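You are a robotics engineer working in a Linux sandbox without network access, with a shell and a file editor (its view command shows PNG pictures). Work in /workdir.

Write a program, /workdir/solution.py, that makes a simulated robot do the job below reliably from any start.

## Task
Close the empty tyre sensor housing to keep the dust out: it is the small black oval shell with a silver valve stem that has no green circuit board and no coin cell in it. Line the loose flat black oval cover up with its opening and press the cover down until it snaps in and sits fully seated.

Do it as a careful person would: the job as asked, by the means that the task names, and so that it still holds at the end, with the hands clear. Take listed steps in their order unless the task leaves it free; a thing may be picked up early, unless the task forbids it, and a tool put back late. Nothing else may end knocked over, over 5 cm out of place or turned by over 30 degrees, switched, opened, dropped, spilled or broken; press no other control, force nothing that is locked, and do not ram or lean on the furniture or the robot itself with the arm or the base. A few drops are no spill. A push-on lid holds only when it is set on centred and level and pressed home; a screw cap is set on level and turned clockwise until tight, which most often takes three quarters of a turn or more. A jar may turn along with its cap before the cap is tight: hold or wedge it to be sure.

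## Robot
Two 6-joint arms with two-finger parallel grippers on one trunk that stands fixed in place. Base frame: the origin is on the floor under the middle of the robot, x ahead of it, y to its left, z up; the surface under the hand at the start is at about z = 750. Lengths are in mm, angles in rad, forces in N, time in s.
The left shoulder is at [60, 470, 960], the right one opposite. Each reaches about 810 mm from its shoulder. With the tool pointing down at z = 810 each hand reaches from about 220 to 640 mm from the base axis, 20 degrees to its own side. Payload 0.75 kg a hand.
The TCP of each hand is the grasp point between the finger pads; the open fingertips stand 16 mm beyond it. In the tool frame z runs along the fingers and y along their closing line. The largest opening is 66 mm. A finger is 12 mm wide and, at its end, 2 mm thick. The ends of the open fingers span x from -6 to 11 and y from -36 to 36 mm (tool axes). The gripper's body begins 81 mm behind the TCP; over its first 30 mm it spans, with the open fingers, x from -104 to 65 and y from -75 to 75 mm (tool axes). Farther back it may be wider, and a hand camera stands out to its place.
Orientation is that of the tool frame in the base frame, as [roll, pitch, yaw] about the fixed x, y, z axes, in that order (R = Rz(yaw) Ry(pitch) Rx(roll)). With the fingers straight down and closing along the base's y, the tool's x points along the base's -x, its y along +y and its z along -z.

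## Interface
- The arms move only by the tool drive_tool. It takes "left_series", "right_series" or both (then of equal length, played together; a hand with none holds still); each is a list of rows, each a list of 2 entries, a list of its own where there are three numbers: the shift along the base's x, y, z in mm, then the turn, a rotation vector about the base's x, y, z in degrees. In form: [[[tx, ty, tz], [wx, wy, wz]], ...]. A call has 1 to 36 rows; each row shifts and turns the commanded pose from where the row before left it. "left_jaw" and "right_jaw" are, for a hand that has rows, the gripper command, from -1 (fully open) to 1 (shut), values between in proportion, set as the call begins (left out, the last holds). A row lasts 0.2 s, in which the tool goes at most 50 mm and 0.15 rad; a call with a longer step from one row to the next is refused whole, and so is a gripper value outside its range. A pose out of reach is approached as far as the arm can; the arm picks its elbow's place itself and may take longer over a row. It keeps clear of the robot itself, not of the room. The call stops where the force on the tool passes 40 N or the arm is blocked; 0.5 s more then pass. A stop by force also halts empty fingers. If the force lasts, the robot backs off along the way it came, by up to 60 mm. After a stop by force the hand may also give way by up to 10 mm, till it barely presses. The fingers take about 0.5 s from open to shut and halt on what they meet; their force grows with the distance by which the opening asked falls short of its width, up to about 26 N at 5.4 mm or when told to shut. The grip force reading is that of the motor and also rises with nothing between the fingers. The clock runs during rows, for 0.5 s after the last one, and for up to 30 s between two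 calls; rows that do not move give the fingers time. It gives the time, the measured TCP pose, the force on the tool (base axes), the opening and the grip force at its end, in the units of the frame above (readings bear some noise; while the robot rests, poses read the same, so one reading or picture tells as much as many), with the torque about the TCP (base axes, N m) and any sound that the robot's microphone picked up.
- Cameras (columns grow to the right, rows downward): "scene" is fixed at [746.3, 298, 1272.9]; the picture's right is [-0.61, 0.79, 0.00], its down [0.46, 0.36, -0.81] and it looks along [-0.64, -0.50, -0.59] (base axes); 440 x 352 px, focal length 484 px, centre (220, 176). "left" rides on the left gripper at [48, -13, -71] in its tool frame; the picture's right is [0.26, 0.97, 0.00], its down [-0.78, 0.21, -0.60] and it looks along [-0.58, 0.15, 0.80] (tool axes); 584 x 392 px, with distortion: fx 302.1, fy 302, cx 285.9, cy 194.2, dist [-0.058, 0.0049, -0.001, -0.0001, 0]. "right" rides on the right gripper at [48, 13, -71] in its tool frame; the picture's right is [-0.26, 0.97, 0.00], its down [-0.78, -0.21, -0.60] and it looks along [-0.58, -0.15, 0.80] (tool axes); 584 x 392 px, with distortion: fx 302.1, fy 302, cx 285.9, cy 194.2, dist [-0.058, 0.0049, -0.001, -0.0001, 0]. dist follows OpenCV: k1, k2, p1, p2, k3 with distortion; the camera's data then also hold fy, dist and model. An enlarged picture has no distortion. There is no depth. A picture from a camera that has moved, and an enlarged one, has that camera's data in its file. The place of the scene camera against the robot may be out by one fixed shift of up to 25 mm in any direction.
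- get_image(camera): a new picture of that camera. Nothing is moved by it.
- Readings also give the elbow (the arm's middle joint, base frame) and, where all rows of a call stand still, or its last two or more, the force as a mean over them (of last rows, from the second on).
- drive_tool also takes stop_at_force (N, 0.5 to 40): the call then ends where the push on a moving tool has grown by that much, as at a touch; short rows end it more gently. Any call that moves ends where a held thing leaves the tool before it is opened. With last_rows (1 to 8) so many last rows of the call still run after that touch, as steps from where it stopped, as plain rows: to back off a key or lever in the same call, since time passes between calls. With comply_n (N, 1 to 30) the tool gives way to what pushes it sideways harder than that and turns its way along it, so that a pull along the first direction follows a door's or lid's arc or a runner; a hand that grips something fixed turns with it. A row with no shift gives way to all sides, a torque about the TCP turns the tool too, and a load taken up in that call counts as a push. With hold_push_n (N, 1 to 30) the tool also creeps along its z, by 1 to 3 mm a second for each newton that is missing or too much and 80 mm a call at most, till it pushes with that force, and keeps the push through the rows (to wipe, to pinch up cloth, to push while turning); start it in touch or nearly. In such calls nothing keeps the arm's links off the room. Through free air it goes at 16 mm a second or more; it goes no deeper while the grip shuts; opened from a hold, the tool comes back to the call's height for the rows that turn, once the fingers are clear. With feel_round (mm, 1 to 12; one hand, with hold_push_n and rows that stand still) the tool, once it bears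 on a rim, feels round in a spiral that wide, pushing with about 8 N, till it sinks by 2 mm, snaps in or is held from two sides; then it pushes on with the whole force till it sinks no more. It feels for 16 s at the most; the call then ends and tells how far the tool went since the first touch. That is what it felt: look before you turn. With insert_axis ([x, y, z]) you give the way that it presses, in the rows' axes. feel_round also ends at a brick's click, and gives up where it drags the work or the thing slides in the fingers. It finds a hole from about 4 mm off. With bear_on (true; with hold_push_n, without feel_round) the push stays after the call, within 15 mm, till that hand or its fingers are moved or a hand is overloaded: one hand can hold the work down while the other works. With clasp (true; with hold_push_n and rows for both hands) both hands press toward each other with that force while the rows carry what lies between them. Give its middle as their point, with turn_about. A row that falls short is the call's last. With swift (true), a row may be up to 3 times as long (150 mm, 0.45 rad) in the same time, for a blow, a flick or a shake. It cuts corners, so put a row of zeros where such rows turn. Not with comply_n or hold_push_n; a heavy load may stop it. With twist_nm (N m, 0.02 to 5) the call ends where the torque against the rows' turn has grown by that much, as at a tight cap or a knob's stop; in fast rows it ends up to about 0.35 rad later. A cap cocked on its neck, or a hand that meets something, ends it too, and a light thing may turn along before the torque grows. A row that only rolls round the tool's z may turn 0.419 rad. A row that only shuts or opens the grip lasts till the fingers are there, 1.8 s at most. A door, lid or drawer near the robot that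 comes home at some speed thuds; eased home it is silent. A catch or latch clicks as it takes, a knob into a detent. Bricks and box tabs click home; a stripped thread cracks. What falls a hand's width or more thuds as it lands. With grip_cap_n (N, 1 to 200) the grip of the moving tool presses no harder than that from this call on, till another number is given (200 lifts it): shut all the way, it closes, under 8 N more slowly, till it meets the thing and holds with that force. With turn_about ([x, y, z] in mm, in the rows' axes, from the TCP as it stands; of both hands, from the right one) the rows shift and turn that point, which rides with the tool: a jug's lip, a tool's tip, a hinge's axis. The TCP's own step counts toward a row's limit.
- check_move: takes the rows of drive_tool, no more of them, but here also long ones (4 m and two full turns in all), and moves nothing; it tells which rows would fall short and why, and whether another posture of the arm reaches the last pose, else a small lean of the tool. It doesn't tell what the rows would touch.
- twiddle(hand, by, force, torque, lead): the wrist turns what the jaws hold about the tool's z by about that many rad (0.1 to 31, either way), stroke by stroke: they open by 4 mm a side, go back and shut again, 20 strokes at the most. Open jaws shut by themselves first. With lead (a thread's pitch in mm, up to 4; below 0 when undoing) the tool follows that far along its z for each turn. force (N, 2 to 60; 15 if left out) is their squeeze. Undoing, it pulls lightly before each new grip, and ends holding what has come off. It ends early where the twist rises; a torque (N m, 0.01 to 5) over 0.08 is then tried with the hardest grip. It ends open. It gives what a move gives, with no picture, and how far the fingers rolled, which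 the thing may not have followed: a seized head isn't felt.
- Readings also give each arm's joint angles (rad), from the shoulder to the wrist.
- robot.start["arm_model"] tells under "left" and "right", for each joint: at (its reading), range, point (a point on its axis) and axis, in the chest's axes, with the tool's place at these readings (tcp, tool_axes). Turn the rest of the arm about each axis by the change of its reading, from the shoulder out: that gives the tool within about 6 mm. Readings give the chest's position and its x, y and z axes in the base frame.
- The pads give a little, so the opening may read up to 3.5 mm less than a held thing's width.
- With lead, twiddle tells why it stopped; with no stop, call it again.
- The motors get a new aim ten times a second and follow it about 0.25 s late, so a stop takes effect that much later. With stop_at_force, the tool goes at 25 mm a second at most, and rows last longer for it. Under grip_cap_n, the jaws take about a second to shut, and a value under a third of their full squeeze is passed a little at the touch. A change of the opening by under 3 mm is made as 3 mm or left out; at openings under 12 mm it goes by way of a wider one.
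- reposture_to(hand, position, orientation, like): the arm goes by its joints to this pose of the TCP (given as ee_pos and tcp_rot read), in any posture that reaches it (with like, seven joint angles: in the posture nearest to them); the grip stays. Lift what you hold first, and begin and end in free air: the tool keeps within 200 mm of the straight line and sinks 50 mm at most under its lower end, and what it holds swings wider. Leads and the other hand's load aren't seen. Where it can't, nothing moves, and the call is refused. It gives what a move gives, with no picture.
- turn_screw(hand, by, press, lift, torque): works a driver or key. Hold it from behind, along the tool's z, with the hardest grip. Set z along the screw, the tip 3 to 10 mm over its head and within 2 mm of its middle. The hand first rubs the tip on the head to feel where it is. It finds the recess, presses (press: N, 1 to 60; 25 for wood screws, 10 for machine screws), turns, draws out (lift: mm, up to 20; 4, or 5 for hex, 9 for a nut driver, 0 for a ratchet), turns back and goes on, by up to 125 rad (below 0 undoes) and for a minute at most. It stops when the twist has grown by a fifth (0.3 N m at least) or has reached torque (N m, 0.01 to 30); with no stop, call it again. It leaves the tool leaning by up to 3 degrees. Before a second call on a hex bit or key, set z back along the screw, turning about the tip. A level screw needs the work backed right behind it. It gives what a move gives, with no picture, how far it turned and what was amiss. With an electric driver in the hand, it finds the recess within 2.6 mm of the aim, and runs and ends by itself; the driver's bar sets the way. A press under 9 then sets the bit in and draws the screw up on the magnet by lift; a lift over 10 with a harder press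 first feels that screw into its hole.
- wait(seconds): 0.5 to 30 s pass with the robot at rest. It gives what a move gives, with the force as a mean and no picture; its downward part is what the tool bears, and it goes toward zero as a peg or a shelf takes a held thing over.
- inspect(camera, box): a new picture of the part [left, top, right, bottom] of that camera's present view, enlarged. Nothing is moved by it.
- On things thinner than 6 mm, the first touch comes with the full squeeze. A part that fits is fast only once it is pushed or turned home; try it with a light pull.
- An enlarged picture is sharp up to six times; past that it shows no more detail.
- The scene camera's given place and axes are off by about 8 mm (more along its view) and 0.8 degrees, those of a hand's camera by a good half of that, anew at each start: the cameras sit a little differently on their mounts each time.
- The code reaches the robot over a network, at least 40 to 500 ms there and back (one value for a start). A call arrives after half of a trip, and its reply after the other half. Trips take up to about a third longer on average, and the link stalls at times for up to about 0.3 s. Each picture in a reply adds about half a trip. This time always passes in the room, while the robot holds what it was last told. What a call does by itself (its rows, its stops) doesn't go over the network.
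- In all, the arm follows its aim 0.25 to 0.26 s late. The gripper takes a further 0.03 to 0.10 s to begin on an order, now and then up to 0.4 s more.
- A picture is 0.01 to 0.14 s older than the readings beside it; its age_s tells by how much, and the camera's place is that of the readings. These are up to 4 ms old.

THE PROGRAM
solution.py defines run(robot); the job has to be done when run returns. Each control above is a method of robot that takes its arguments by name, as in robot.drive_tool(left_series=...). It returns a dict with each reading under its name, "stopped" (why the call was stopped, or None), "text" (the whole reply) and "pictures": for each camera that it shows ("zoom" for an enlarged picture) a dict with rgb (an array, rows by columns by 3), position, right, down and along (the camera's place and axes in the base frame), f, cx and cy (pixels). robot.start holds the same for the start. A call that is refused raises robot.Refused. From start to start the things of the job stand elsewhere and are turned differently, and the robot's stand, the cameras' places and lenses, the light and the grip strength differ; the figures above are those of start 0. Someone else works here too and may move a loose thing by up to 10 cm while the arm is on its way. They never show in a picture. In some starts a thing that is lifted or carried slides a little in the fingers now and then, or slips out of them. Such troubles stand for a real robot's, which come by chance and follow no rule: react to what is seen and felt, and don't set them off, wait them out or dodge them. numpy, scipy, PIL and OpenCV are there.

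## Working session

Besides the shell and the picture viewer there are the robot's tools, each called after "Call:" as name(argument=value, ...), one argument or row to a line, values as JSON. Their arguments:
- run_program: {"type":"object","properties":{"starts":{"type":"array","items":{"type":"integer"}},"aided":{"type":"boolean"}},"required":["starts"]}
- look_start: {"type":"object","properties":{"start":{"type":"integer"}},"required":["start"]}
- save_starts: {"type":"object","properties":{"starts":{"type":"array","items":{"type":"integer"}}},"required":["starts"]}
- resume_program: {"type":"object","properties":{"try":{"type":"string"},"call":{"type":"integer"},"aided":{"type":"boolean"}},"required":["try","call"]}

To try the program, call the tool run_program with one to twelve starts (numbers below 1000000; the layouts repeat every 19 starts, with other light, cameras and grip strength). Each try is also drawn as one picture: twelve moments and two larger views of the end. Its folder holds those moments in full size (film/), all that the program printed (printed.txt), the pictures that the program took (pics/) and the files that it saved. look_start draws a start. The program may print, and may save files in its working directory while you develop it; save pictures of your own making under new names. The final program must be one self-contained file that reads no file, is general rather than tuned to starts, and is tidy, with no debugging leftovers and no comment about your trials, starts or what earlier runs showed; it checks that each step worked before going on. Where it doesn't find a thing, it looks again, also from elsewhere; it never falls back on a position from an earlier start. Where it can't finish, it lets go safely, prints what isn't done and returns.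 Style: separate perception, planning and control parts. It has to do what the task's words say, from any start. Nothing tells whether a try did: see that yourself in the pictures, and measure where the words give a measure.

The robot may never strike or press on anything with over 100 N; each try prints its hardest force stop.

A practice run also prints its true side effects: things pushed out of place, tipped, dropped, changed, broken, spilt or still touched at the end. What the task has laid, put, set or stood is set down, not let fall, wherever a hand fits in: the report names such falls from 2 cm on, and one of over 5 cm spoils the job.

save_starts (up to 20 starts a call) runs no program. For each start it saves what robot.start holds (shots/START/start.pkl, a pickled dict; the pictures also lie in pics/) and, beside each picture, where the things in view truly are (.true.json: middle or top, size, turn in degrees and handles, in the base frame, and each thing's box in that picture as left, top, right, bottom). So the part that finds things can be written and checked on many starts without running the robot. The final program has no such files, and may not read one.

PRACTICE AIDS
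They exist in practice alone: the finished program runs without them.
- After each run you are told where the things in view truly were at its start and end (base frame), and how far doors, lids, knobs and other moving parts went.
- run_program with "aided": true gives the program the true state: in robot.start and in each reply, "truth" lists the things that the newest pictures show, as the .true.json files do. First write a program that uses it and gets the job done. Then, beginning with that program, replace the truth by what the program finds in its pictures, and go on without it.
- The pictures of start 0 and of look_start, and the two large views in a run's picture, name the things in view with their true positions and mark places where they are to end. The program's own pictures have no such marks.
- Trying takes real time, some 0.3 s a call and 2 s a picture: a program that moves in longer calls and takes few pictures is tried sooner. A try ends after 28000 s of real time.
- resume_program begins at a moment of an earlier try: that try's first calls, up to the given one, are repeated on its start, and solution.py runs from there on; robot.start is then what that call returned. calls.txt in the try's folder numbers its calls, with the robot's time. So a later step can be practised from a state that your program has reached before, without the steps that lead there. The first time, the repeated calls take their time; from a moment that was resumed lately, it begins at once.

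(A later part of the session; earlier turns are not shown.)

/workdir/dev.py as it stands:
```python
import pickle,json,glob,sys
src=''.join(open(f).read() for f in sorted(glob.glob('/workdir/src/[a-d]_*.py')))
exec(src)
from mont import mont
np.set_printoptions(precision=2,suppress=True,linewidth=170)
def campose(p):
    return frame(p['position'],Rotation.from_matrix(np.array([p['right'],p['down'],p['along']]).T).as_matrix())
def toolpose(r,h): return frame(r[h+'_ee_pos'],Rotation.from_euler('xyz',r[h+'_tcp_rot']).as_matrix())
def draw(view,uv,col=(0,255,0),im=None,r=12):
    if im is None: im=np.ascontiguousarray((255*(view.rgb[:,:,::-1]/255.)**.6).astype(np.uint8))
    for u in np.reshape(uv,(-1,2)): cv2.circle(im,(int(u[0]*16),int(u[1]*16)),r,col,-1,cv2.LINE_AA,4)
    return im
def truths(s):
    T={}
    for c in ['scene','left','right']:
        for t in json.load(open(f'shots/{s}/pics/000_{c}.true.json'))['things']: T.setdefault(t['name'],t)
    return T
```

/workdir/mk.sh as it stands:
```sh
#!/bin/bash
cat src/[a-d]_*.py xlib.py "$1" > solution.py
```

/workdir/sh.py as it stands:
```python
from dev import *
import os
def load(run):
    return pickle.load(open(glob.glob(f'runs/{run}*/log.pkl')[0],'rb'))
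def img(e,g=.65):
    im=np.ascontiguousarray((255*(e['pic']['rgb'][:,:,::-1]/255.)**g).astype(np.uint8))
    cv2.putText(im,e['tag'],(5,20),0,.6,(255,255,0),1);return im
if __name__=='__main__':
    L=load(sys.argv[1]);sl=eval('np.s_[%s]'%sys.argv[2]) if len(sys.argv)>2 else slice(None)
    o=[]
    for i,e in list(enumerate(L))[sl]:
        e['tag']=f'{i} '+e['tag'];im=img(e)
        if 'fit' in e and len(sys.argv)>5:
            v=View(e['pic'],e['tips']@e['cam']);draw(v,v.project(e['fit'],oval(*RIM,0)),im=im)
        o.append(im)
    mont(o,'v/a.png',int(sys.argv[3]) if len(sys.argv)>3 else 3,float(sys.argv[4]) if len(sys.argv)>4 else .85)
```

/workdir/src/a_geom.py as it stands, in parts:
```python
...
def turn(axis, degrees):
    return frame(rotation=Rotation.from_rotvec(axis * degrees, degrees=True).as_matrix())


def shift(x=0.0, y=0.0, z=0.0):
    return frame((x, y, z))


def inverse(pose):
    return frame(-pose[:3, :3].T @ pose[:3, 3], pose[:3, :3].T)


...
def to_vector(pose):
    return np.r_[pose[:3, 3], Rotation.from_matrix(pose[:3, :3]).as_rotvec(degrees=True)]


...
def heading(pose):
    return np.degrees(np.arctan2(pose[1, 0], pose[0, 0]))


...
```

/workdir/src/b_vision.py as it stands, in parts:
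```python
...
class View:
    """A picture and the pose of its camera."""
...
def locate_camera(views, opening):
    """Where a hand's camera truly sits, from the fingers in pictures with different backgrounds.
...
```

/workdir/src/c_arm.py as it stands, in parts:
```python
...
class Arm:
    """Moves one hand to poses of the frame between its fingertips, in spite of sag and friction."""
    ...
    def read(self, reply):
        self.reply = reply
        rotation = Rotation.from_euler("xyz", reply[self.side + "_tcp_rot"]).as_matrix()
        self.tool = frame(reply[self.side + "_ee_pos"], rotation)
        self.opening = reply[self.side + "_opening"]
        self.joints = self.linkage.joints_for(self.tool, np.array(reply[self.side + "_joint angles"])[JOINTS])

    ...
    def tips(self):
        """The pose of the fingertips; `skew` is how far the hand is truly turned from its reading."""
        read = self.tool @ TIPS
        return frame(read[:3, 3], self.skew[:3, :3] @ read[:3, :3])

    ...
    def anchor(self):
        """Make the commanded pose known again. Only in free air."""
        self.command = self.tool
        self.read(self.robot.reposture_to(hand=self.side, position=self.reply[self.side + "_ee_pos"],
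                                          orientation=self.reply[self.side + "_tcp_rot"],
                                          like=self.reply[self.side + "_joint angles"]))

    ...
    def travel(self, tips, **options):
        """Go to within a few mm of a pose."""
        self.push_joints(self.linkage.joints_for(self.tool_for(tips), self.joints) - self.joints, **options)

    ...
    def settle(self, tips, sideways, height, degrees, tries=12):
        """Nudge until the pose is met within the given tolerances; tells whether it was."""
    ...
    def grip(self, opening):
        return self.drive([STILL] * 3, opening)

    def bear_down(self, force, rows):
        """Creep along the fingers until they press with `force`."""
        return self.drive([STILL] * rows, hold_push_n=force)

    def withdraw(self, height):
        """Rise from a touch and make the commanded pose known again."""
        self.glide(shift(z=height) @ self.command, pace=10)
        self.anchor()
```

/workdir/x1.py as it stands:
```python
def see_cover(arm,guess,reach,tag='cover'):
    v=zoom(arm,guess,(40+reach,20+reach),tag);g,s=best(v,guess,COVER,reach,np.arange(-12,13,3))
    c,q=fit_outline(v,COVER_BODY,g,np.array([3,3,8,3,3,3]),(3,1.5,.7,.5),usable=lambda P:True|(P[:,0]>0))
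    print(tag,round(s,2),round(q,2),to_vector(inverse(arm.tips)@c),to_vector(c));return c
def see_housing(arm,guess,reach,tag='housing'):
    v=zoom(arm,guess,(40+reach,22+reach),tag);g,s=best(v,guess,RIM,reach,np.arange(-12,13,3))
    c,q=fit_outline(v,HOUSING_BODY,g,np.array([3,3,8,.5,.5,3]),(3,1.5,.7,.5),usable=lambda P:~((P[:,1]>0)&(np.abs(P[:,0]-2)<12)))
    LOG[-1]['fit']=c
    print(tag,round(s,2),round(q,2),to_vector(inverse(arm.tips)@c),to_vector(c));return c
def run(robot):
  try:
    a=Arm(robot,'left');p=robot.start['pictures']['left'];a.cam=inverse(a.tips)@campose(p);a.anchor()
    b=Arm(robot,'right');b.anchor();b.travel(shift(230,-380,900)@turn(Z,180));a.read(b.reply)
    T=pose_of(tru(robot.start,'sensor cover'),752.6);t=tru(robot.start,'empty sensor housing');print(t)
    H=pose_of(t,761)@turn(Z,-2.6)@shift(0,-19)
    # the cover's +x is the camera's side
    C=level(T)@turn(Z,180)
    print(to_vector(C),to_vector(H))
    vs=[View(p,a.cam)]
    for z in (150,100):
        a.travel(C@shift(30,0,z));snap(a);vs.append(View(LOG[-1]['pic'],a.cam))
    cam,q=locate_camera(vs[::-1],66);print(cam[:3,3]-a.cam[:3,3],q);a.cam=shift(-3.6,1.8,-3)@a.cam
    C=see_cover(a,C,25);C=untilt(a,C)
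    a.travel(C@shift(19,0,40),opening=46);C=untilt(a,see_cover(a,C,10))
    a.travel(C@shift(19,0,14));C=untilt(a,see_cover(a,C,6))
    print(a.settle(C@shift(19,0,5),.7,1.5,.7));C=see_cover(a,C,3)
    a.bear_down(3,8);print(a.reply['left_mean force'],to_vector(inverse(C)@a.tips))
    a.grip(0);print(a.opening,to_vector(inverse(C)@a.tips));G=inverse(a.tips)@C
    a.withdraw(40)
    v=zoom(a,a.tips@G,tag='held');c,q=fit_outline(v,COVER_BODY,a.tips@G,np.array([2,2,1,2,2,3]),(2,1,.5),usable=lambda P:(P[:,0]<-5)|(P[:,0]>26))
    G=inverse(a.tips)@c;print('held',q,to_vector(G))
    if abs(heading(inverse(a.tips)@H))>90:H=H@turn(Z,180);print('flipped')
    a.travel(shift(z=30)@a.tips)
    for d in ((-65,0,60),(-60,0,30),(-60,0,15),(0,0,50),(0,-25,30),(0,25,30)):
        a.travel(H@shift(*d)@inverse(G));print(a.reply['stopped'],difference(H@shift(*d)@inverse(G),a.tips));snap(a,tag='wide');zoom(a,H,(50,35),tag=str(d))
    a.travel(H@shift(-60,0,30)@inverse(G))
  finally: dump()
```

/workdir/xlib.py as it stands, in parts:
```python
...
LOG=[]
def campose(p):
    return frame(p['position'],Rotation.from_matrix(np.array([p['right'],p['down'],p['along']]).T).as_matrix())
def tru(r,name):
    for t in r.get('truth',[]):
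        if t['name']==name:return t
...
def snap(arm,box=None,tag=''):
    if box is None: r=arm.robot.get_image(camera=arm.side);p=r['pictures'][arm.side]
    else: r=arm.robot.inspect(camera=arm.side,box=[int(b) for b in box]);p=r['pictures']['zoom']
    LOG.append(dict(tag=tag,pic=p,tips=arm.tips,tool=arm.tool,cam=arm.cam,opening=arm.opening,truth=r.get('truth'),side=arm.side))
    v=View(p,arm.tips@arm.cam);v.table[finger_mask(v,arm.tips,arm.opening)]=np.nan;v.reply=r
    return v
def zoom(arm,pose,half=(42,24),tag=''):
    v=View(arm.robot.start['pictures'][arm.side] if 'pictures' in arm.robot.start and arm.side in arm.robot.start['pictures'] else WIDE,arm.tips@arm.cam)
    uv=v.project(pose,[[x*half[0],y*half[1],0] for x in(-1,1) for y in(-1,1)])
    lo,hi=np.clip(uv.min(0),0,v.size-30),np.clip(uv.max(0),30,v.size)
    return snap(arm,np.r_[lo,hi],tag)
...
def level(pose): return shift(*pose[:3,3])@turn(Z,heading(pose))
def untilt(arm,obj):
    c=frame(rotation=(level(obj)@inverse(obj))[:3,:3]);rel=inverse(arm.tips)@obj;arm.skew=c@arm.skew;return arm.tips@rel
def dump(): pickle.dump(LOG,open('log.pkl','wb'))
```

View /workdir/v/a.png

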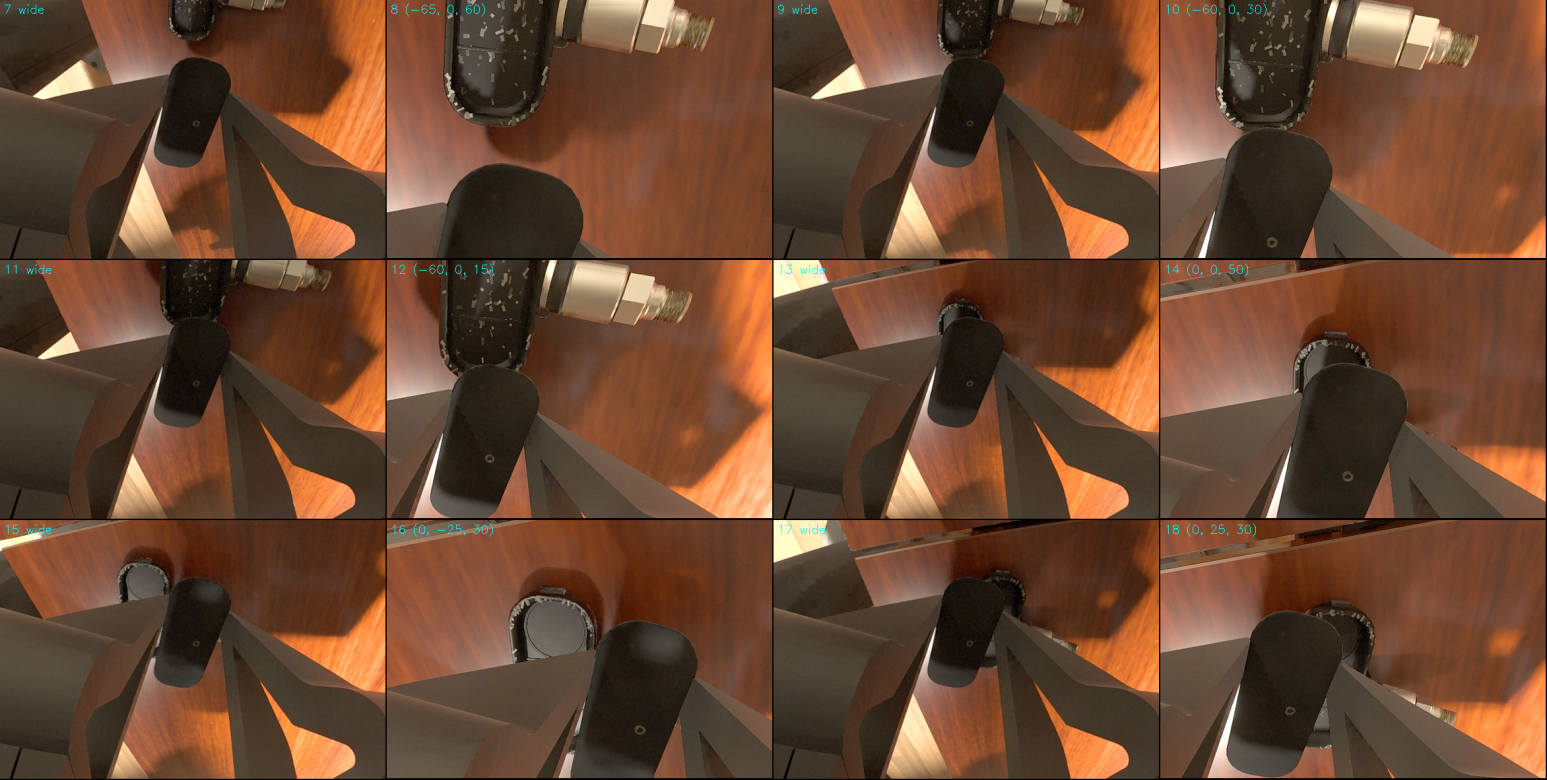

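```bash
cd /workdir; python3 - <<'E'
s=open('x1.py').read()
s=s.replace("    vs=[View(p,a.cam)]\n","""    a.cam=shift(-3.6,1.8,-3)@a.cam
    H=H@turn(Z,180)
    a.travel(H@shift(19,0,120));a.travel(H@shift(19,0,60));H=see_housing(a,H,15)
    for z in (40,20,8):
        a.travel(H@shift(19,0,z));H=see_housing(a,H,6)
    a.travel(H@shift(19,0,100))
    vs=[View(p,a.cam)]
""")
s=s.replace("""    for z in (150,100):
        a.travel(C@shift(30,0,z));snap(a);vs.append(View(LOG[-1]['pic'],a.cam))
    cam,q=locate_camera(vs[::-1],66);print(cam[:3,3]-a.cam[:3,3],q);a.cam=shift(-3.6,1.8,-3)@a.cam
""","    a.travel(C@shift(30,0,100))\n")
s=s.replace("    C=see_cover(a,C,25);C=untilt(a,C)\n","    C=see_cover(a,C,25);C=untilt(a,C)\n")
i=s.index("    if abs(heading(inv");j=s.index("  finally")
s=s[:i]+"""    H=level(H)
    a.travel(H@shift(0,0,50)@inverse(G))
    for z in (20,10):
        a.travel(H@shift(0,0,z)@inverse(G));zoom(a,H,(50,35),tag=str(z))
    print(a.settle(H@shift(0,0,6)@inverse(G),.4,.7,.3));zoom(a,H,(50,35),tag='6')
    print(a.settle(H@shift(0,0,4)@inverse(G),.3,.5,.3));zoom(a,H,(50,35),tag='4')
    print(to_vector(inverse(H)@a.tips@G))
    a.grip(40);print(a.reply['text'][-300:]);zoom(a,H,(50,35),tag='released')
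    a.grip(60);a.travel(H@shift(10,0,25));zoom(a,H,(42,24),tag='after')
"""+s[j:]
open('x1.py','w').write(s)
E
./mk.sh x1.py
```

```text
(no output)
```

Call:
run_program(
  starts=[10],
  aided=true,
)

```text
start 10: the program ran to its end; ended at 57 s after 54 calls; force stops 0; side effects: none; picture: runs/011_start10/film.png
truly, at the start (base frame, mm): empty sensor housing middle [334.0, 29.0, 763.0], turned -104.0 degrees; valve nut middle [345.0, 23.0, 764.0], turned to 0.0 degrees (shut 0.0, open 720.0); sensor cover middle [400.0, 100.0, 751.0], turned -90.0 degrees; spares box lid middle [620.0, 176.0, 898.0], turned to -0.0 degrees (shut 0.0, open 150.0); nail brush middle [490.0, 430.0, 767.0], turned -115.0 degrees; spares box middle [622.0, 184.0, 825.0], turned -21.0 degrees; thread spool middle [629.0, 203.0, 774.0], turned -90.0 degrees; old coin cell middle [600.0, -156.0, 753.0], turned -77.0 degrees; zip bag flap middle [626.0, -56.0, 752.0], turned to -0.0 degrees (shut 0.0, open 120.0); sensor board middle [606.0, -181.0, 753.0], turned -77.0 degrees; zip bag middle [637.0, -70.0, 753.0], turned -90.0 degrees; new coin cell middle [649.0, -85.0, 753.0], turned 28.0 degrees; sponge middle [565.0, 570.0, 766.0]; zip bag flap middle [666.0, -157.0, 752.0], turned to -0.0 degrees (shut 0.0, open 120.0); old coin cell middle [696.0, -13.0, 755.0], turned -83.0 degrees; new coin cell middle [684.0, -137.0, 755.0], turned -66.0 degrees
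truly, at the end (base frame, mm): empty sensor housing middle [333.0, 30.0, 763.0], turned -102.0 degrees; sensor cover middle [314.0, 34.0, 762.0], turned -104.0 degrees; valve nut middle [345.0, 24.0, 764.0], turned to 0.0 degrees (shut 0.0, open 720.0); spares box middle [622.0, 184.0, 825.0], turned -21.0 degrees; old coin cell middle [600.0, -156.0, 753.0], turned -77.0 degrees; spares box lid middle [620.0, 176.0, 898.0], turned to -0.0 degrees (shut 0.0, open 150.0); thread spool middle [629.0, 203.0, 774.0], turned -90.0 degrees; sensor board middle [606.0, -181.0, 753.0], turned -77.0 degrees; bare sensor board middle [522.0, -547.0, 753.0], turned -95.0 degrees; zip bag flap middle [666.0, -157.0, 752.0], turned to -0.0 degrees (shut 0.0, open 120.0); new coin cell middle [684.0, -137.0, 755.0], turned -66.0 degrees; zip bag middle [699.0, -123.0, 755.0], turned -90.0 degrees; zip bag middle [675.0, -171.0, 753.0], turned -90.0 degrees; zip bag flap middle [710.0, -111.0, 755.0], turned to -0.0 degrees (shut 0.0, open 120.0); nail brush middle [490.0, 430.0, 767.0], turned -115.0 degrees; new coin cell middle [688.0, -184.0, 753.0], turned -132.0 degrees
truly, parts that move: valve nut turns from 0 (shut) to 720 (open) degrees: 0 at the start, 0 to 0 on the way, 0 at the end; spares box lid turns from 0 (shut) to 150 (open) degrees: -0 at the start, -0 to -0 on the way, -0 at the end; zip bag flap turns from 0 (shut) to 120 (open) degrees: -0 at the start, -0 to -0 on the way, -0 at the end; zip bag flap turns from 0 (shut) to 120 (open) degrees: -0 at the start, -0 to -0 on the way, -0 at the end; valve nut turns from 0 (shut) to 720 (open) degrees: 0 at the start, 0 to 0 on the way, 0 at the end; zip bag flap turns from 0 (shut) to 120 (open) degrees: -0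 at the start, -0 to -0 on the way, -0 at the end; valve nut turns from 0 (shut) to 720 (open) degrees: 0 at the start, 0 to 0 on the way, 0 at the end; zip bag flap turns from 0 (shut) to 120 (open) degrees: -0 at the start, -0 to -0 on the way, -0 at the end
{'name': 'empty sensor housing', 'centre': [334.0, 29.0, 763.0], 'size': [68.0, 69.0, 26.0], 'yaw': -104.0, 'tilt': 0, 'foot_top_z': [750.0, 776.0]}
[400.  100.  752.6   0.    0.   90. ] [ 315.79   34.43  761.     -0.     -0.   -106.6 ]
housing 0.44 0.68 [-26.76   3.45 -57.26   0.1    1.69   9.44] [310.65  26.54 764.94  -0.99   1.56  82.71]
housing 0.49 0.75 [-17.38  -0.33 -41.11   0.47   1.11   0.69] [310.98  27.92 762.87  -1.39   2.9   83.34]
housing 0.46 0.6 [-17.77  -2.4  -19.33   0.33  -0.21   0.32] [312.45  29.18 763.28  -0.97   2.94  83.47]
housing 0.5 0.55 [-18.8   -0.57  -8.26   0.37   0.29   0.02] [312.77  29.88 763.11  -0.74   3.29  83.45]
cover 0.8 0.86 [ -36.63    3.6  -101.54    1.56    2.35    6.31] [397.93  90.08 755.21  -1.03   3.2   96.46]
cover 0.74 0.76 [-15.46   1.47 -42.06  -0.63   0.08   0.49] [398.78  96.57 753.92  -0.59  -0.5   96.97]
cover 0.74 0.67 [-19.09  -2.64 -12.63   0.24   0.35   0.17] [399.48  97.6  754.11   0.05   0.54  97.29]
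True
cover 0.73 0.75 [-19.17  -0.21  -5.16  -0.     0.1    0.05] [399.42  97.59 753.63   0.05  -0.17  97.34]
[-11.4, 10.92, 7.58] [18.8  -1.41 -1.63 -0.04  0.06 -0.34]
27.1 [18.09 -0.46 -1.93 -0.    0.13  0.06]
held 0.7843137254901961 [-18.62  -0.19   1.92   0.02   0.9    0.2 ]
True
False
[ 0.54  0.03  4.2   0.09 -0.07  0.32]
ng: 66.0
right_gripper_force: 0.0
right_joint angles: [0.475, -0.44, 0.0, 2.485, 0.005, 1.065, 0.473]
right_elbow: [-5.9, -504.1, 1257.1]
left joints allow a turn about the tool's z of: [2.269, -3.665]
chest position: [0.1, -0.2, 960.0]
chest axes: [[1.0, 0.0, 0.0], [0.0, 1.0, 0.0], [0.0, 0.0, 1.0]]
```

```bash
cd /workdir; python3 sh.py 011 : 4 .66 1
```

```text
(no output)
```

View /workdir/v/a.png

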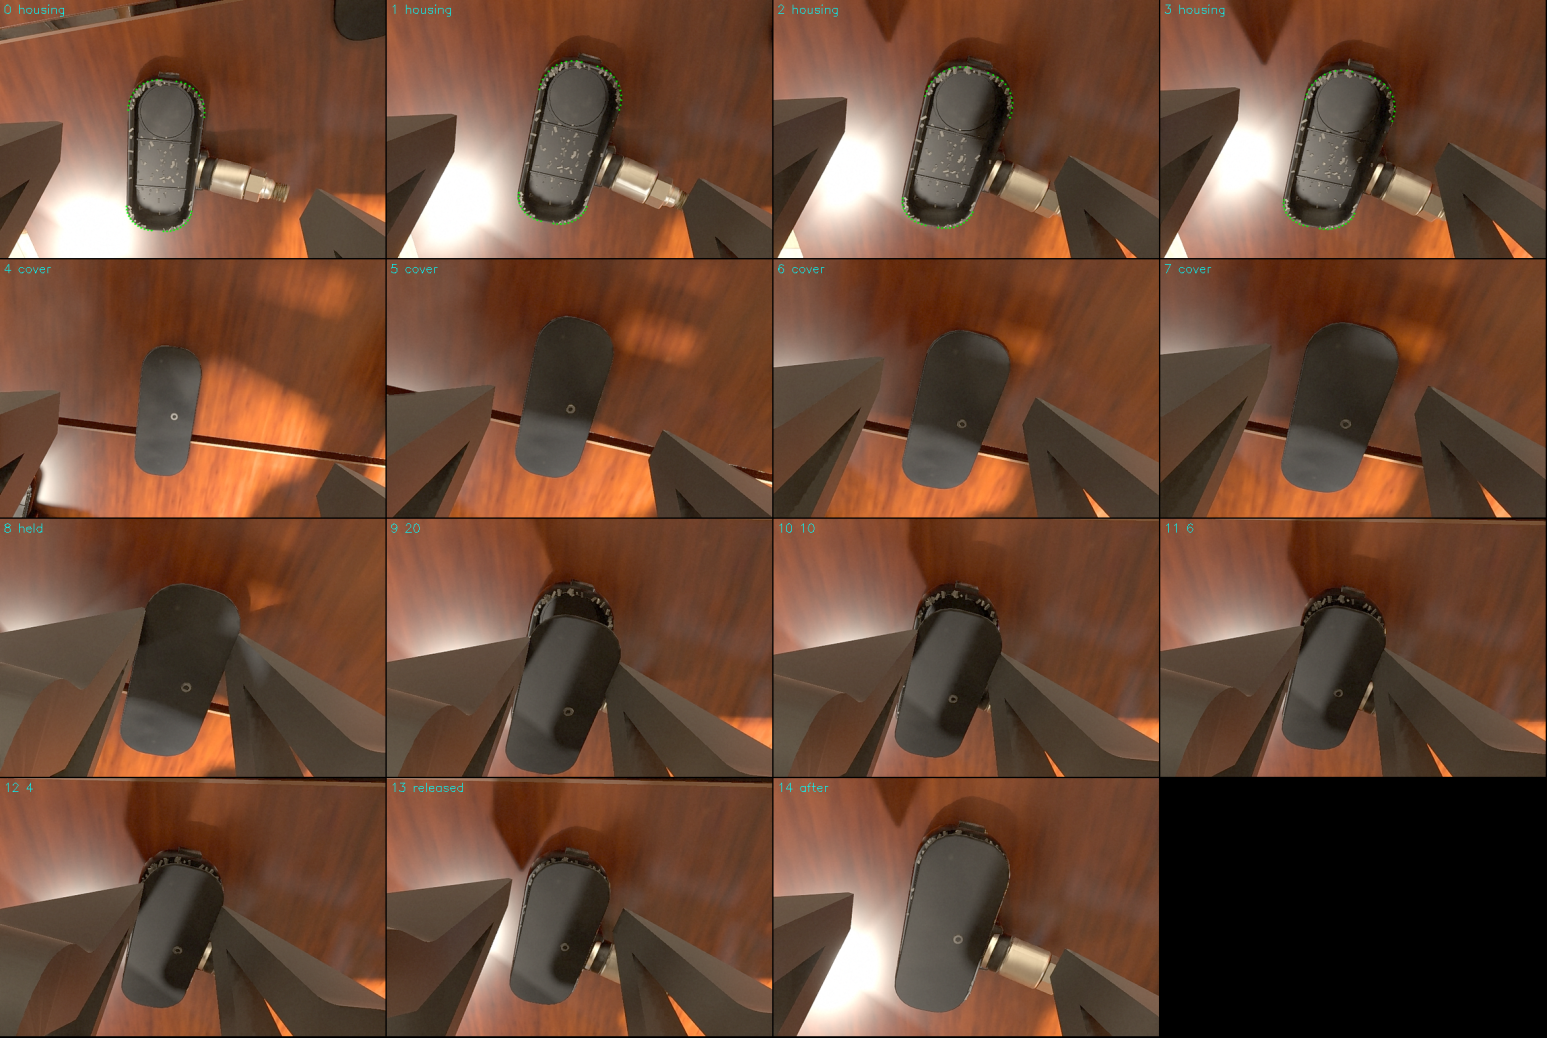

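```bash
cd /workdir; python3 sh.py 011 11: 2 1.3; tail -8 runs/011_start10/calls.txt
cat > x2.py <<'E'
def run(robot):
  try:
    print(list(robot.start))
    st=pickle.load(open('/workdir/shots/10/start.pkl','rb'))
  except Exception as e: print(e)
E
./mk.sh x2.py
```

```text
47 51.2 s drive_tool
48 52.3 s drive_tool
49 52.5 s inspect
50 54.1 s drive_tool
51 54.3 s inspect
52 55.9 s drive_tool
53 57.0 s drive_tool
54 57.2 s inspect
```

View /workdir/v/a.png

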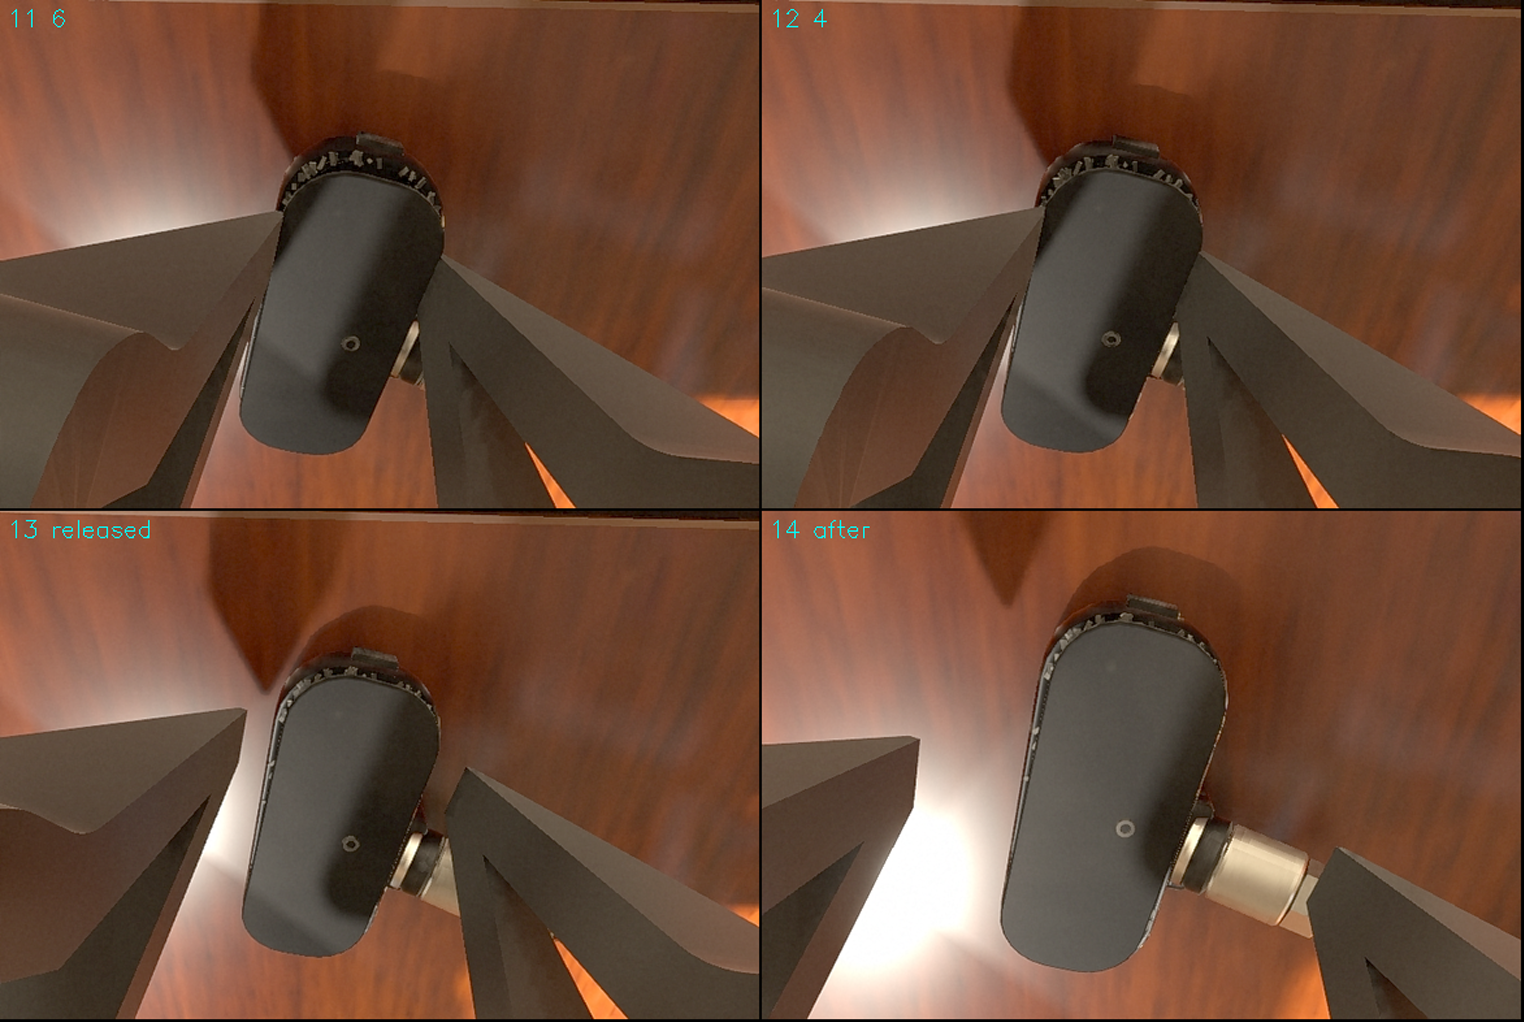

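Call:
resume_program(
  try="011_start10",
  call=53,
  aided=true,
)

```text
start 10: the program ran to its end; ended at 57 s after 0 calls; force stops 0; side effects: none; picture: runs/012_start10/film.png
truly, at the start (base frame, mm): empty sensor housing middle [334.0, 29.0, 763.0], turned -104.0 degrees; valve nut middle [345.0, 23.0, 764.0], turned to 0.0 degrees (shut 0.0, open 720.0); sensor cover middle [400.0, 100.0, 751.0], turned -90.0 degrees; spares box lid middle [620.0, 176.0, 898.0], turned to -0.0 degrees (shut 0.0, open 150.0); nail brush middle [490.0, 430.0, 767.0], turned -115.0 degrees; spares box middle [622.0, 184.0, 825.0], turned -21.0 degrees; thread spool middle [629.0, 203.0, 774.0], turned -90.0 degrees; old coin cell middle [600.0, -156.0, 753.0], turned -77.0 degrees; zip bag flap middle [626.0, -56.0, 752.0], turned to -0.0 degrees (shut 0.0, open 120.0); sensor board middle [606.0, -181.0, 753.0], turned -77.0 degrees; zip bag middle [637.0, -70.0, 753.0], turned -90.0 degrees; new coin cell middle [649.0, -85.0, 753.0], turned 28.0 degrees; sponge middle [565.0, 570.0, 766.0]; zip bag flap middle [666.0, -157.0, 752.0], turned to -0.0 degrees (shut 0.0, open 120.0); old coin cell middle [696.0, -13.0, 755.0], turned -83.0 degrees; new coin cell middle [684.0, -137.0, 755.0], turned -66.0 degrees
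truly, at the end (base frame, mm): empty sensor housing middle [333.0, 30.0, 763.0], turned -102.0 degrees; sensor cover middle [314.0, 34.0, 762.0], turned -104.0 degrees; valve nut middle [345.0, 24.0, 764.0], turned to 0.0 degrees (shut 0.0, open 720.0); spares box middle [622.0, 184.0, 825.0], turned -21.0 degrees; old coin cell middle [600.0, -156.0, 753.0], turned -77.0 degrees; spares box lid middle [620.0, 176.0, 898.0], turned to -0.0 degrees (shut 0.0, open 150.0); thread spool middle [629.0, 203.0, 774.0], turned -90.0 degrees; sensor board middle [606.0, -181.0, 753.0], turned -77.0 degrees; bare sensor board middle [522.0, -547.0, 753.0], turned -95.0 degrees; zip bag flap middle [666.0, -157.0, 752.0], turned to -0.0 degrees (shut 0.0, open 120.0); new coin cell middle [684.0, -137.0, 755.0], turned -66.0 degrees; zip bag middle [699.0, -123.0, 755.0], turned -90.0 degrees; zip bag middle [675.0, -171.0, 753.0], turned -90.0 degrees; zip bag flap middle [710.0, -111.0, 755.0], turned to -0.0 degrees (shut 0.0, open 120.0); nail brush middle [490.0, 430.0, 767.0], turned -115.0 degrees; new coin cell middle [688.0, -184.0, 753.0], turned -132.0 degrees
truly, parts that move: valve nut turns from 0 (shut) to 720 (open) degrees: 0 at the start, 0 to 0 on the way, 0 at the end; spares box lid turns from 0 (shut) to 150 (open) degrees: -0 at the start, -0 to -0 on the way, -0 at the end; zip bag flap turns from 0 (shut) to 120 (open) degrees: -0 at the start, -0 to -0 on the way, -0 at the end; zip bag flap turns from 0 (shut) to 120 (open) degrees: -0 at the start, -0 to -0 on the way, -0 at the end; valve nut turns from 0 (shut) to 720 (open) degrees: 0 at the start, 0 to 0 on the way, 0 at the end; zip bag flap turns from 0 (shut) to 120 (open) degrees: -0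 at the start, -0 to -0 on the way, -0 at the end; valve nut turns from 0 (shut) to 720 (open) degrees: 0 at the start, 0 to 0 on the way, 0 at the end; zip bag flap turns from 0 (shut) to 120 (open) degrees: -0 at the start, -0 to -0 on the way, -0 at the end
['stopped', 'text', 'time', 'left_ee_pos', 'left_tcp_rot', 'left_wrist_force', 'left_ft_torque', 'left_opening', 'left_gripper_force', 'left_joint angles', 'left_elbow', 'right_ee_pos', 'right_tcp_rot', 'right_wrist_force', 'right_ft_torque', 'right_opening', 'right_gripper_force', 'right_joint angles', 'right_elbow', "left joints allow a turn about the tool's z of", 'chest position', 'chest axes', 'truth', 'pictures', 'arm_model']
```

```bash
cd /workdir; cat >> xlib.py <<'E'
def extra(r):
    return [l for l in r['text'].split('\n') if not any(l.startswith(k) for k in('time','left_','right_','chest','left joints','right joints'))],r['stopped']
def lean(arm):
    for h in ('left','right'): pass
E
cat > x2.py <<'E'
def run(robot):
  try:
    a=Arm(robot,'left');a.cam=shift(-3.6,1.8,-3)@inverse(a.tips)@campose(robot.start['pictures']['left']);a.anchor()
    H=shift(312.2,29.2,765.5)@turn(Z,84)
    a.travel(H@shift(0,0,30),opening=0);a.grip(0);zoom(a,H,tag='shut')
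    a.travel(H@shift(0,0,8));a.settle(H@shift(0,0,4),.8,1,1);zoom(a,H,tag='over')
    for f in (2,6,12,20,30):
        r=a.bear_down(f,10);print(f,to_vector(inverse(H)@a.tips),r['left_mean force'],extra(r),tru(r,'sensor cover'))
        zoom(a,H,tag=f'press {f}')
    a.withdraw(30);a.grip(66);a.travel(H@shift(10,0,25));v=zoom(a,H,tag='after');print(tru(v.reply,'sensor cover'))
  finally: dump()
E
./mk.sh x2.py
```

```text
(no output)
```

Call:
resume_program(
  try="011_start10",
  call=53,
  aided=true,
)

```text
start 10: the program crashed; ended at 57 s after 0 calls; force stops 0; side effects: none; picture: runs/013_start10/film.png
truly, at the start (base frame, mm): empty sensor housing middle [334.0, 29.0, 763.0], turned -104.0 degrees; valve nut middle [345.0, 23.0, 764.0], turned to 0.0 degrees (shut 0.0, open 720.0); sensor cover middle [400.0, 100.0, 751.0], turned -90.0 degrees; spares box lid middle [620.0, 176.0, 898.0], turned to -0.0 degrees (shut 0.0, open 150.0); nail brush middle [490.0, 430.0, 767.0], turned -115.0 degrees; spares box middle [622.0, 184.0, 825.0], turned -21.0 degrees; thread spool middle [629.0, 203.0, 774.0], turned -90.0 degrees; old coin cell middle [600.0, -156.0, 753.0], turned -77.0 degrees; zip bag flap middle [626.0, -56.0, 752.0], turned to -0.0 degrees (shut 0.0, open 120.0); sensor board middle [606.0, -181.0, 753.0], turned -77.0 degrees; zip bag middle [637.0, -70.0, 753.0], turned -90.0 degrees; new coin cell middle [649.0, -85.0, 753.0], turned 28.0 degrees; sponge middle [565.0, 570.0, 766.0]; zip bag flap middle [666.0, -157.0, 752.0], turned to -0.0 degrees (shut 0.0, open 120.0); old coin cell middle [696.0, -13.0, 755.0], turned -83.0 degrees; new coin cell middle [684.0, -137.0, 755.0], turned -66.0 degrees
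truly, at the end (base frame, mm): empty sensor housing middle [333.0, 30.0, 763.0], turned -102.0 degrees; sensor cover middle [314.0, 34.0, 762.0], turned -104.0 degrees; valve nut middle [345.0, 24.0, 764.0], turned to 0.0 degrees (shut 0.0, open 720.0); old coin cell middle [600.0, -156.0, 753.0], turned -77.0 degrees; sensor board middle [606.0, -181.0, 753.0], turned -77.0 degrees; bare sensor board middle [522.0, -547.0, 753.0], turned -95.0 degrees; zip bag flap middle [666.0, -157.0, 752.0], turned to -0.0 degrees (shut 0.0, open 120.0); new coin cell middle [684.0, -137.0, 755.0], turned -66.0 degrees; zip bag middle [699.0, -123.0, 755.0], turned -90.0 degrees; zip bag middle [675.0, -171.0, 753.0], turned -90.0 degrees; zip bag flap middle [710.0, -111.0, 755.0], turned to -0.0 degrees (shut 0.0, open 120.0); new coin cell middle [688.0, -184.0, 753.0], turned -132.0 degrees; solder coil middle [738.0, -89.0, 753.0], turned -90.0 degrees; cell tester middle [600.0, -585.0, 764.0], turned -90.0 degrees
truly, parts that move: valve nut turns from 0 (shut) to 720 (open) degrees: 0 at the start, 0 to 0 on the way, 0 at the end; spares box lid turns from 0 (shut) to 150 (open) degrees: -0 at the start, -0 to -0 on the way, -0 at the end; zip bag flap turns from 0 (shut) to 120 (open) degrees: -0 at the start, -0 to -0 on the way, -0 at the end; zip bag flap turns from 0 (shut) to 120 (open) degrees: -0 at the start, -0 to -0 on the way, -0 at the end; zip bag flap turns from 0 (shut) to 120 (open) degrees: -0 at the start, -0 to -0 on the way, -0 at the end
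Traceback (most recent call last):
  File "solution.py", line 467, in run
    a=Arm(robot,'left');a.cam=shift(-3.6,1.8,-3)@inverse(a.tips)@campose(robot.start['pictures']['left']);a.anchor()
                                                                         ~~~~~~~~~~~~~~~~~~~~~~~^^^^^^^^
KeyError: 'left'
```

```bash
cd /workdir; python3 sh.py 013 : 3 .87
```

```text
Traceback (most recent call last):
  File "/workdir/sh.py", line 16, in <module>
    mont(o,'v/a.png',int(sys.argv[3]) if len(sys.argv)>3 else 3,float(sys.argv[4]) if len(sys.argv)>4 else .85)
    ~~~~^^^^^^^^^^^^^^^^^^^^^^^^^^^^^^^^^^^^^^^^^^^^^^^^^^^^^^^^^^^^^^^^^^^^^^^^^^^^^^^^^^^^^^^^^^^^^^^^^^^^^^^
  File "/workdir/mont.py", line 4, in mont
    h=max(i.shape[0] for i in ims);w=max(i.shape[1] for i in ims)
ValueError: max() iterable argument is empty
```

View /workdir/v/a.png

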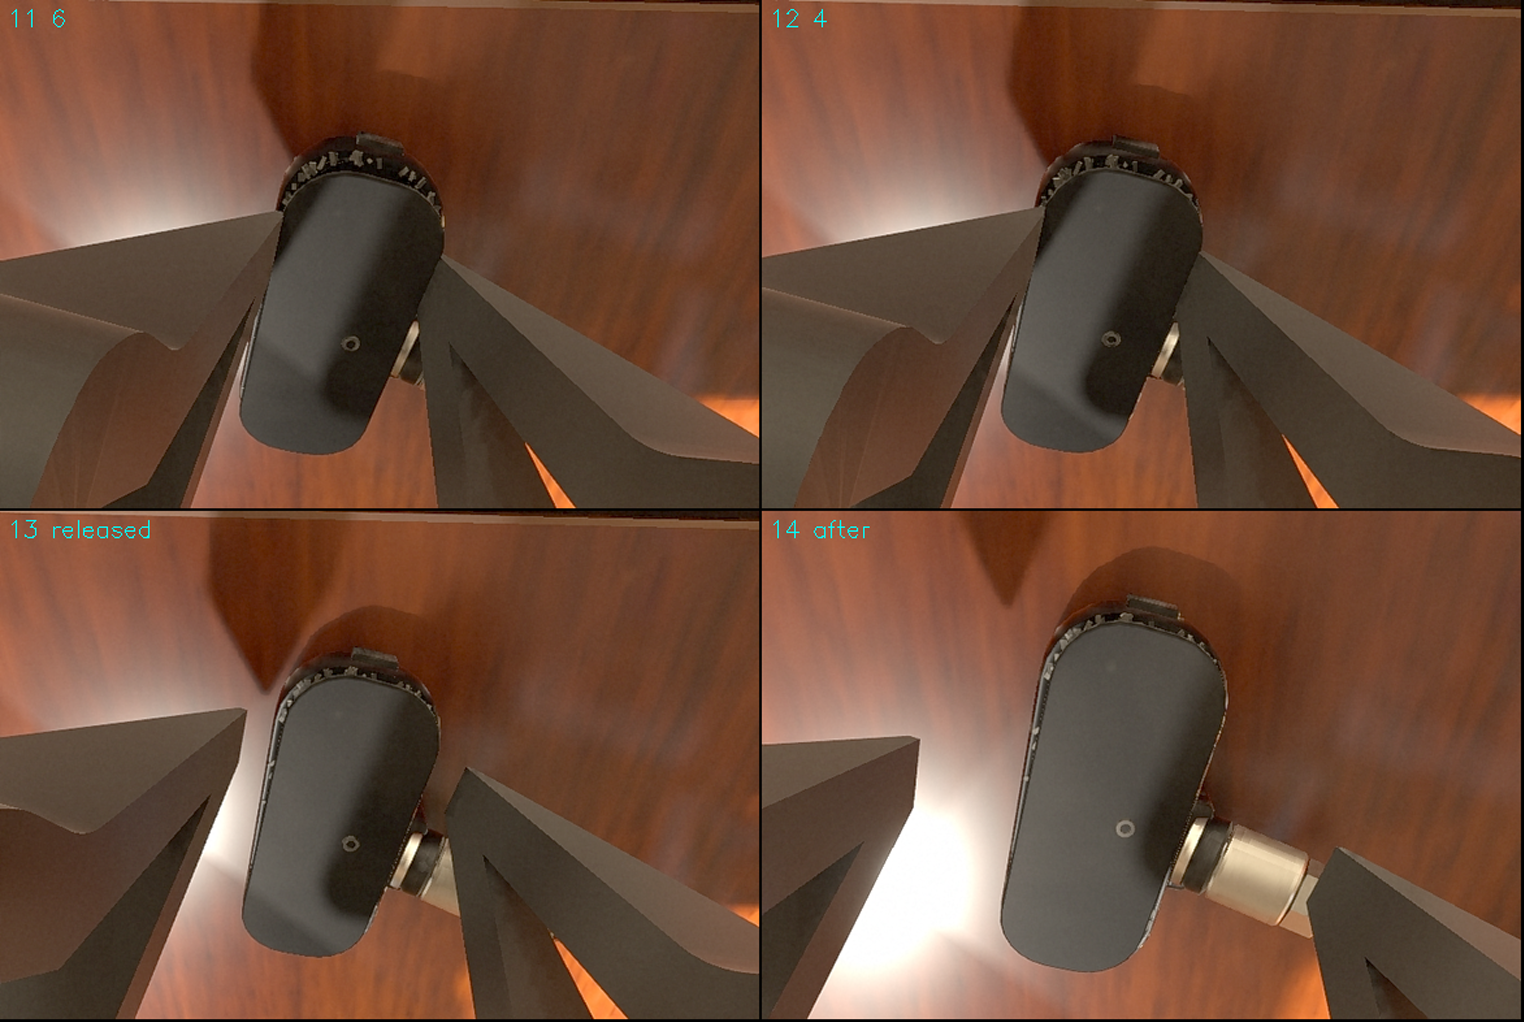

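```bash
cd /workdir; sed -i "s/campose(robot.start\['pictures'\]\['left'\])/campose(robot.get_image(camera='left')['pictures']['left'])/" x2.py; ./mk.sh x2.py
```

```text
(no output)
```

Call:
resume_program(
  try="011_start10",
  call=53,
  aided=true,
)

```text
start 10: the program ran to its end; ended at 83 s after 23 calls; force stops 1, the hardest at 40 N; side effects: none; picture: runs/014_start10/film.png
truly, at the start (base frame, mm): empty sensor housing middle [334.0, 29.0, 763.0], turned -104.0 degrees; valve nut middle [345.0, 23.0, 764.0], turned to 0.0 degrees (shut 0.0, open 720.0); sensor cover middle [400.0, 100.0, 751.0], turned -90.0 degrees; spares box lid middle [620.0, 176.0, 898.0], turned to -0.0 degrees (shut 0.0, open 150.0); nail brush middle [490.0, 430.0, 767.0], turned -115.0 degrees; spares box middle [622.0, 184.0, 825.0], turned -21.0 degrees; thread spool middle [629.0, 203.0, 774.0], turned -90.0 degrees; old coin cell middle [600.0, -156.0, 753.0], turned -77.0 degrees; zip bag flap middle [626.0, -56.0, 752.0], turned to -0.0 degrees (shut 0.0, open 120.0); sensor board middle [606.0, -181.0, 753.0], turned -77.0 degrees; zip bag middle [637.0, -70.0, 753.0], turned -90.0 degrees; new coin cell middle [649.0, -85.0, 753.0], turned 28.0 degrees; sponge middle [565.0, 570.0, 766.0]; zip bag flap middle [666.0, -157.0, 752.0], turned to -0.0 degrees (shut 0.0, open 120.0); old coin cell middle [696.0, -13.0, 755.0], turned -83.0 degrees; new coin cell middle [684.0, -137.0, 755.0], turned -66.0 degrees
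truly, at the end (base frame, mm): empty sensor housing middle [335.0, 30.0, 763.0], turned -95.0 degrees; sensor cover middle [316.0, 32.0, 761.0], turned -97.0 degrees; valve nut middle [348.0, 26.0, 764.0], turned to 0.0 degrees (shut 0.0, open 720.0); old coin cell middle [600.0, -156.0, 753.0], turned -77.0 degrees; sensor board middle [606.0, -181.0, 753.0], turned -77.0 degrees; bare sensor board middle [522.0, -547.0, 753.0], turned -95.0 degrees; zip bag flap middle [666.0, -157.0, 752.0], turned to -0.0 degrees (shut 0.0, open 120.0); new coin cell middle [684.0, -137.0, 755.0], turned -66.0 degrees; zip bag middle [699.0, -123.0, 755.0], turned -90.0 degrees; zip bag middle [675.0, -171.0, 753.0], turned -90.0 degrees; zip bag flap middle [710.0, -111.0, 755.0], turned to -0.0 degrees (shut 0.0, open 120.0); new coin cell middle [688.0, -184.0, 753.0], turned -132.0 degrees; solder coil middle [738.0, -89.0, 753.0], turned -90.0 degrees; cell tester middle [600.0, -585.0, 764.0], turned -90.0 degrees
truly, parts that move: valve nut turns from 0 (shut) to 720 (open) degrees: 0 at the start, 0 to 0 on the way, 0 at the end; spares box lid turns from 0 (shut) to 150 (open) degrees: -0 at the start, -0 to -0 on the way, -0 at the end; zip bag flap turns from 0 (shut) to 120 (open) degrees: -0 at the start, -0 to -0 on the way, -0 at the end; zip bag flap turns from 0 (shut) to 120 (open) degrees: -0 at the start, -0 to -0 on the way, -0 at the end; zip bag flap turns from 0 (shut) to 120 (open) degrees: -0 at the start, -0 to -0 on the way, -0 at the end
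2 [-0.46  0.32  0.    0.15 -0.   -0.  ] [-0.83, 0.65, 7.18] ([], None) {'name': 'sensor cover', 'centre': [315.0, 33.0, 762.0], 'size': [65.0, 28.0, 3.0], 'yaw': -104.0, 'tilt': 0, 'foot_top_z': [760.0, 764.0]}
6 [-0.75 -0.14 -0.11  0.03  0.11 -0.  ] [-1.95, 3.03, 11.04] ([], None) {'name': 'sensor cover', 'centre': [315.0, 33.0, 762.0], 'size': [65.0, 28.0, 3.0], 'yaw': -104.0, 'tilt': 0, 'foot_top_z': [760.0, 764.0]}
12 [-2.56 -1.32 -0.65 -0.32  0.52 -0.  ] [-3.21, 4.76, 15.28] ([], None) {'name': 'sensor cover', 'centre': [316.0, 31.0, 762.0], 'size': [65.0, 28.0, 3.0], 'yaw': -104.0, 'tilt': 1, 'foot_top_z': [760.0, 764.0]}
20 [-5.23 -3.72 -1.61 -0.78  1.2   0.  ] [-5.02, 8.17, 22.49] (['heard: snap'], None) {'name': 'sensor cover', 'centre': [318.0, 28.0, 761.0], 'size': [65.0, 28.0, 3.0], 'yaw': -104.0, 'tilt': 1, 'foot_top_z': [759.0, 763.0]}
30 [-9.04 -7.67 -0.69 -1.7   2.18  0.03] [-7.62, 12.29, 28.48] (['stops so far: 1, the hardest at 40 N', 'stopped in row 6 (left hand): the force on the tool passed its limit at 40 N (the readings are from after the stop); the commanded pose is now the measured one'], 'stopped in row 6 (left hand): the force on the tool passed its limit at 40 N (the readings are from after the stop); the commanded pose is now the measured one') {'name': 'sensor cover', 'centre': [321.0, 24.0, 761.0], 'size': [65.0, 28.0, 3.0], 'yaw': -104.0, 'tilt': 0, 'foot_top_z': [759.0, 763.0]}
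{'name': 'sensor cover', 'centre': [316.0, 32.0, 761.0], 'size': [65.0, 28.0, 3.0], 'yaw': -97.0, 'tilt': 0, 'foot_top_z': [759.0, 763.0]}
```

```bash
cd /workdir; python3 sh.py 014 : 3 .87
```

```text
(no output)
```

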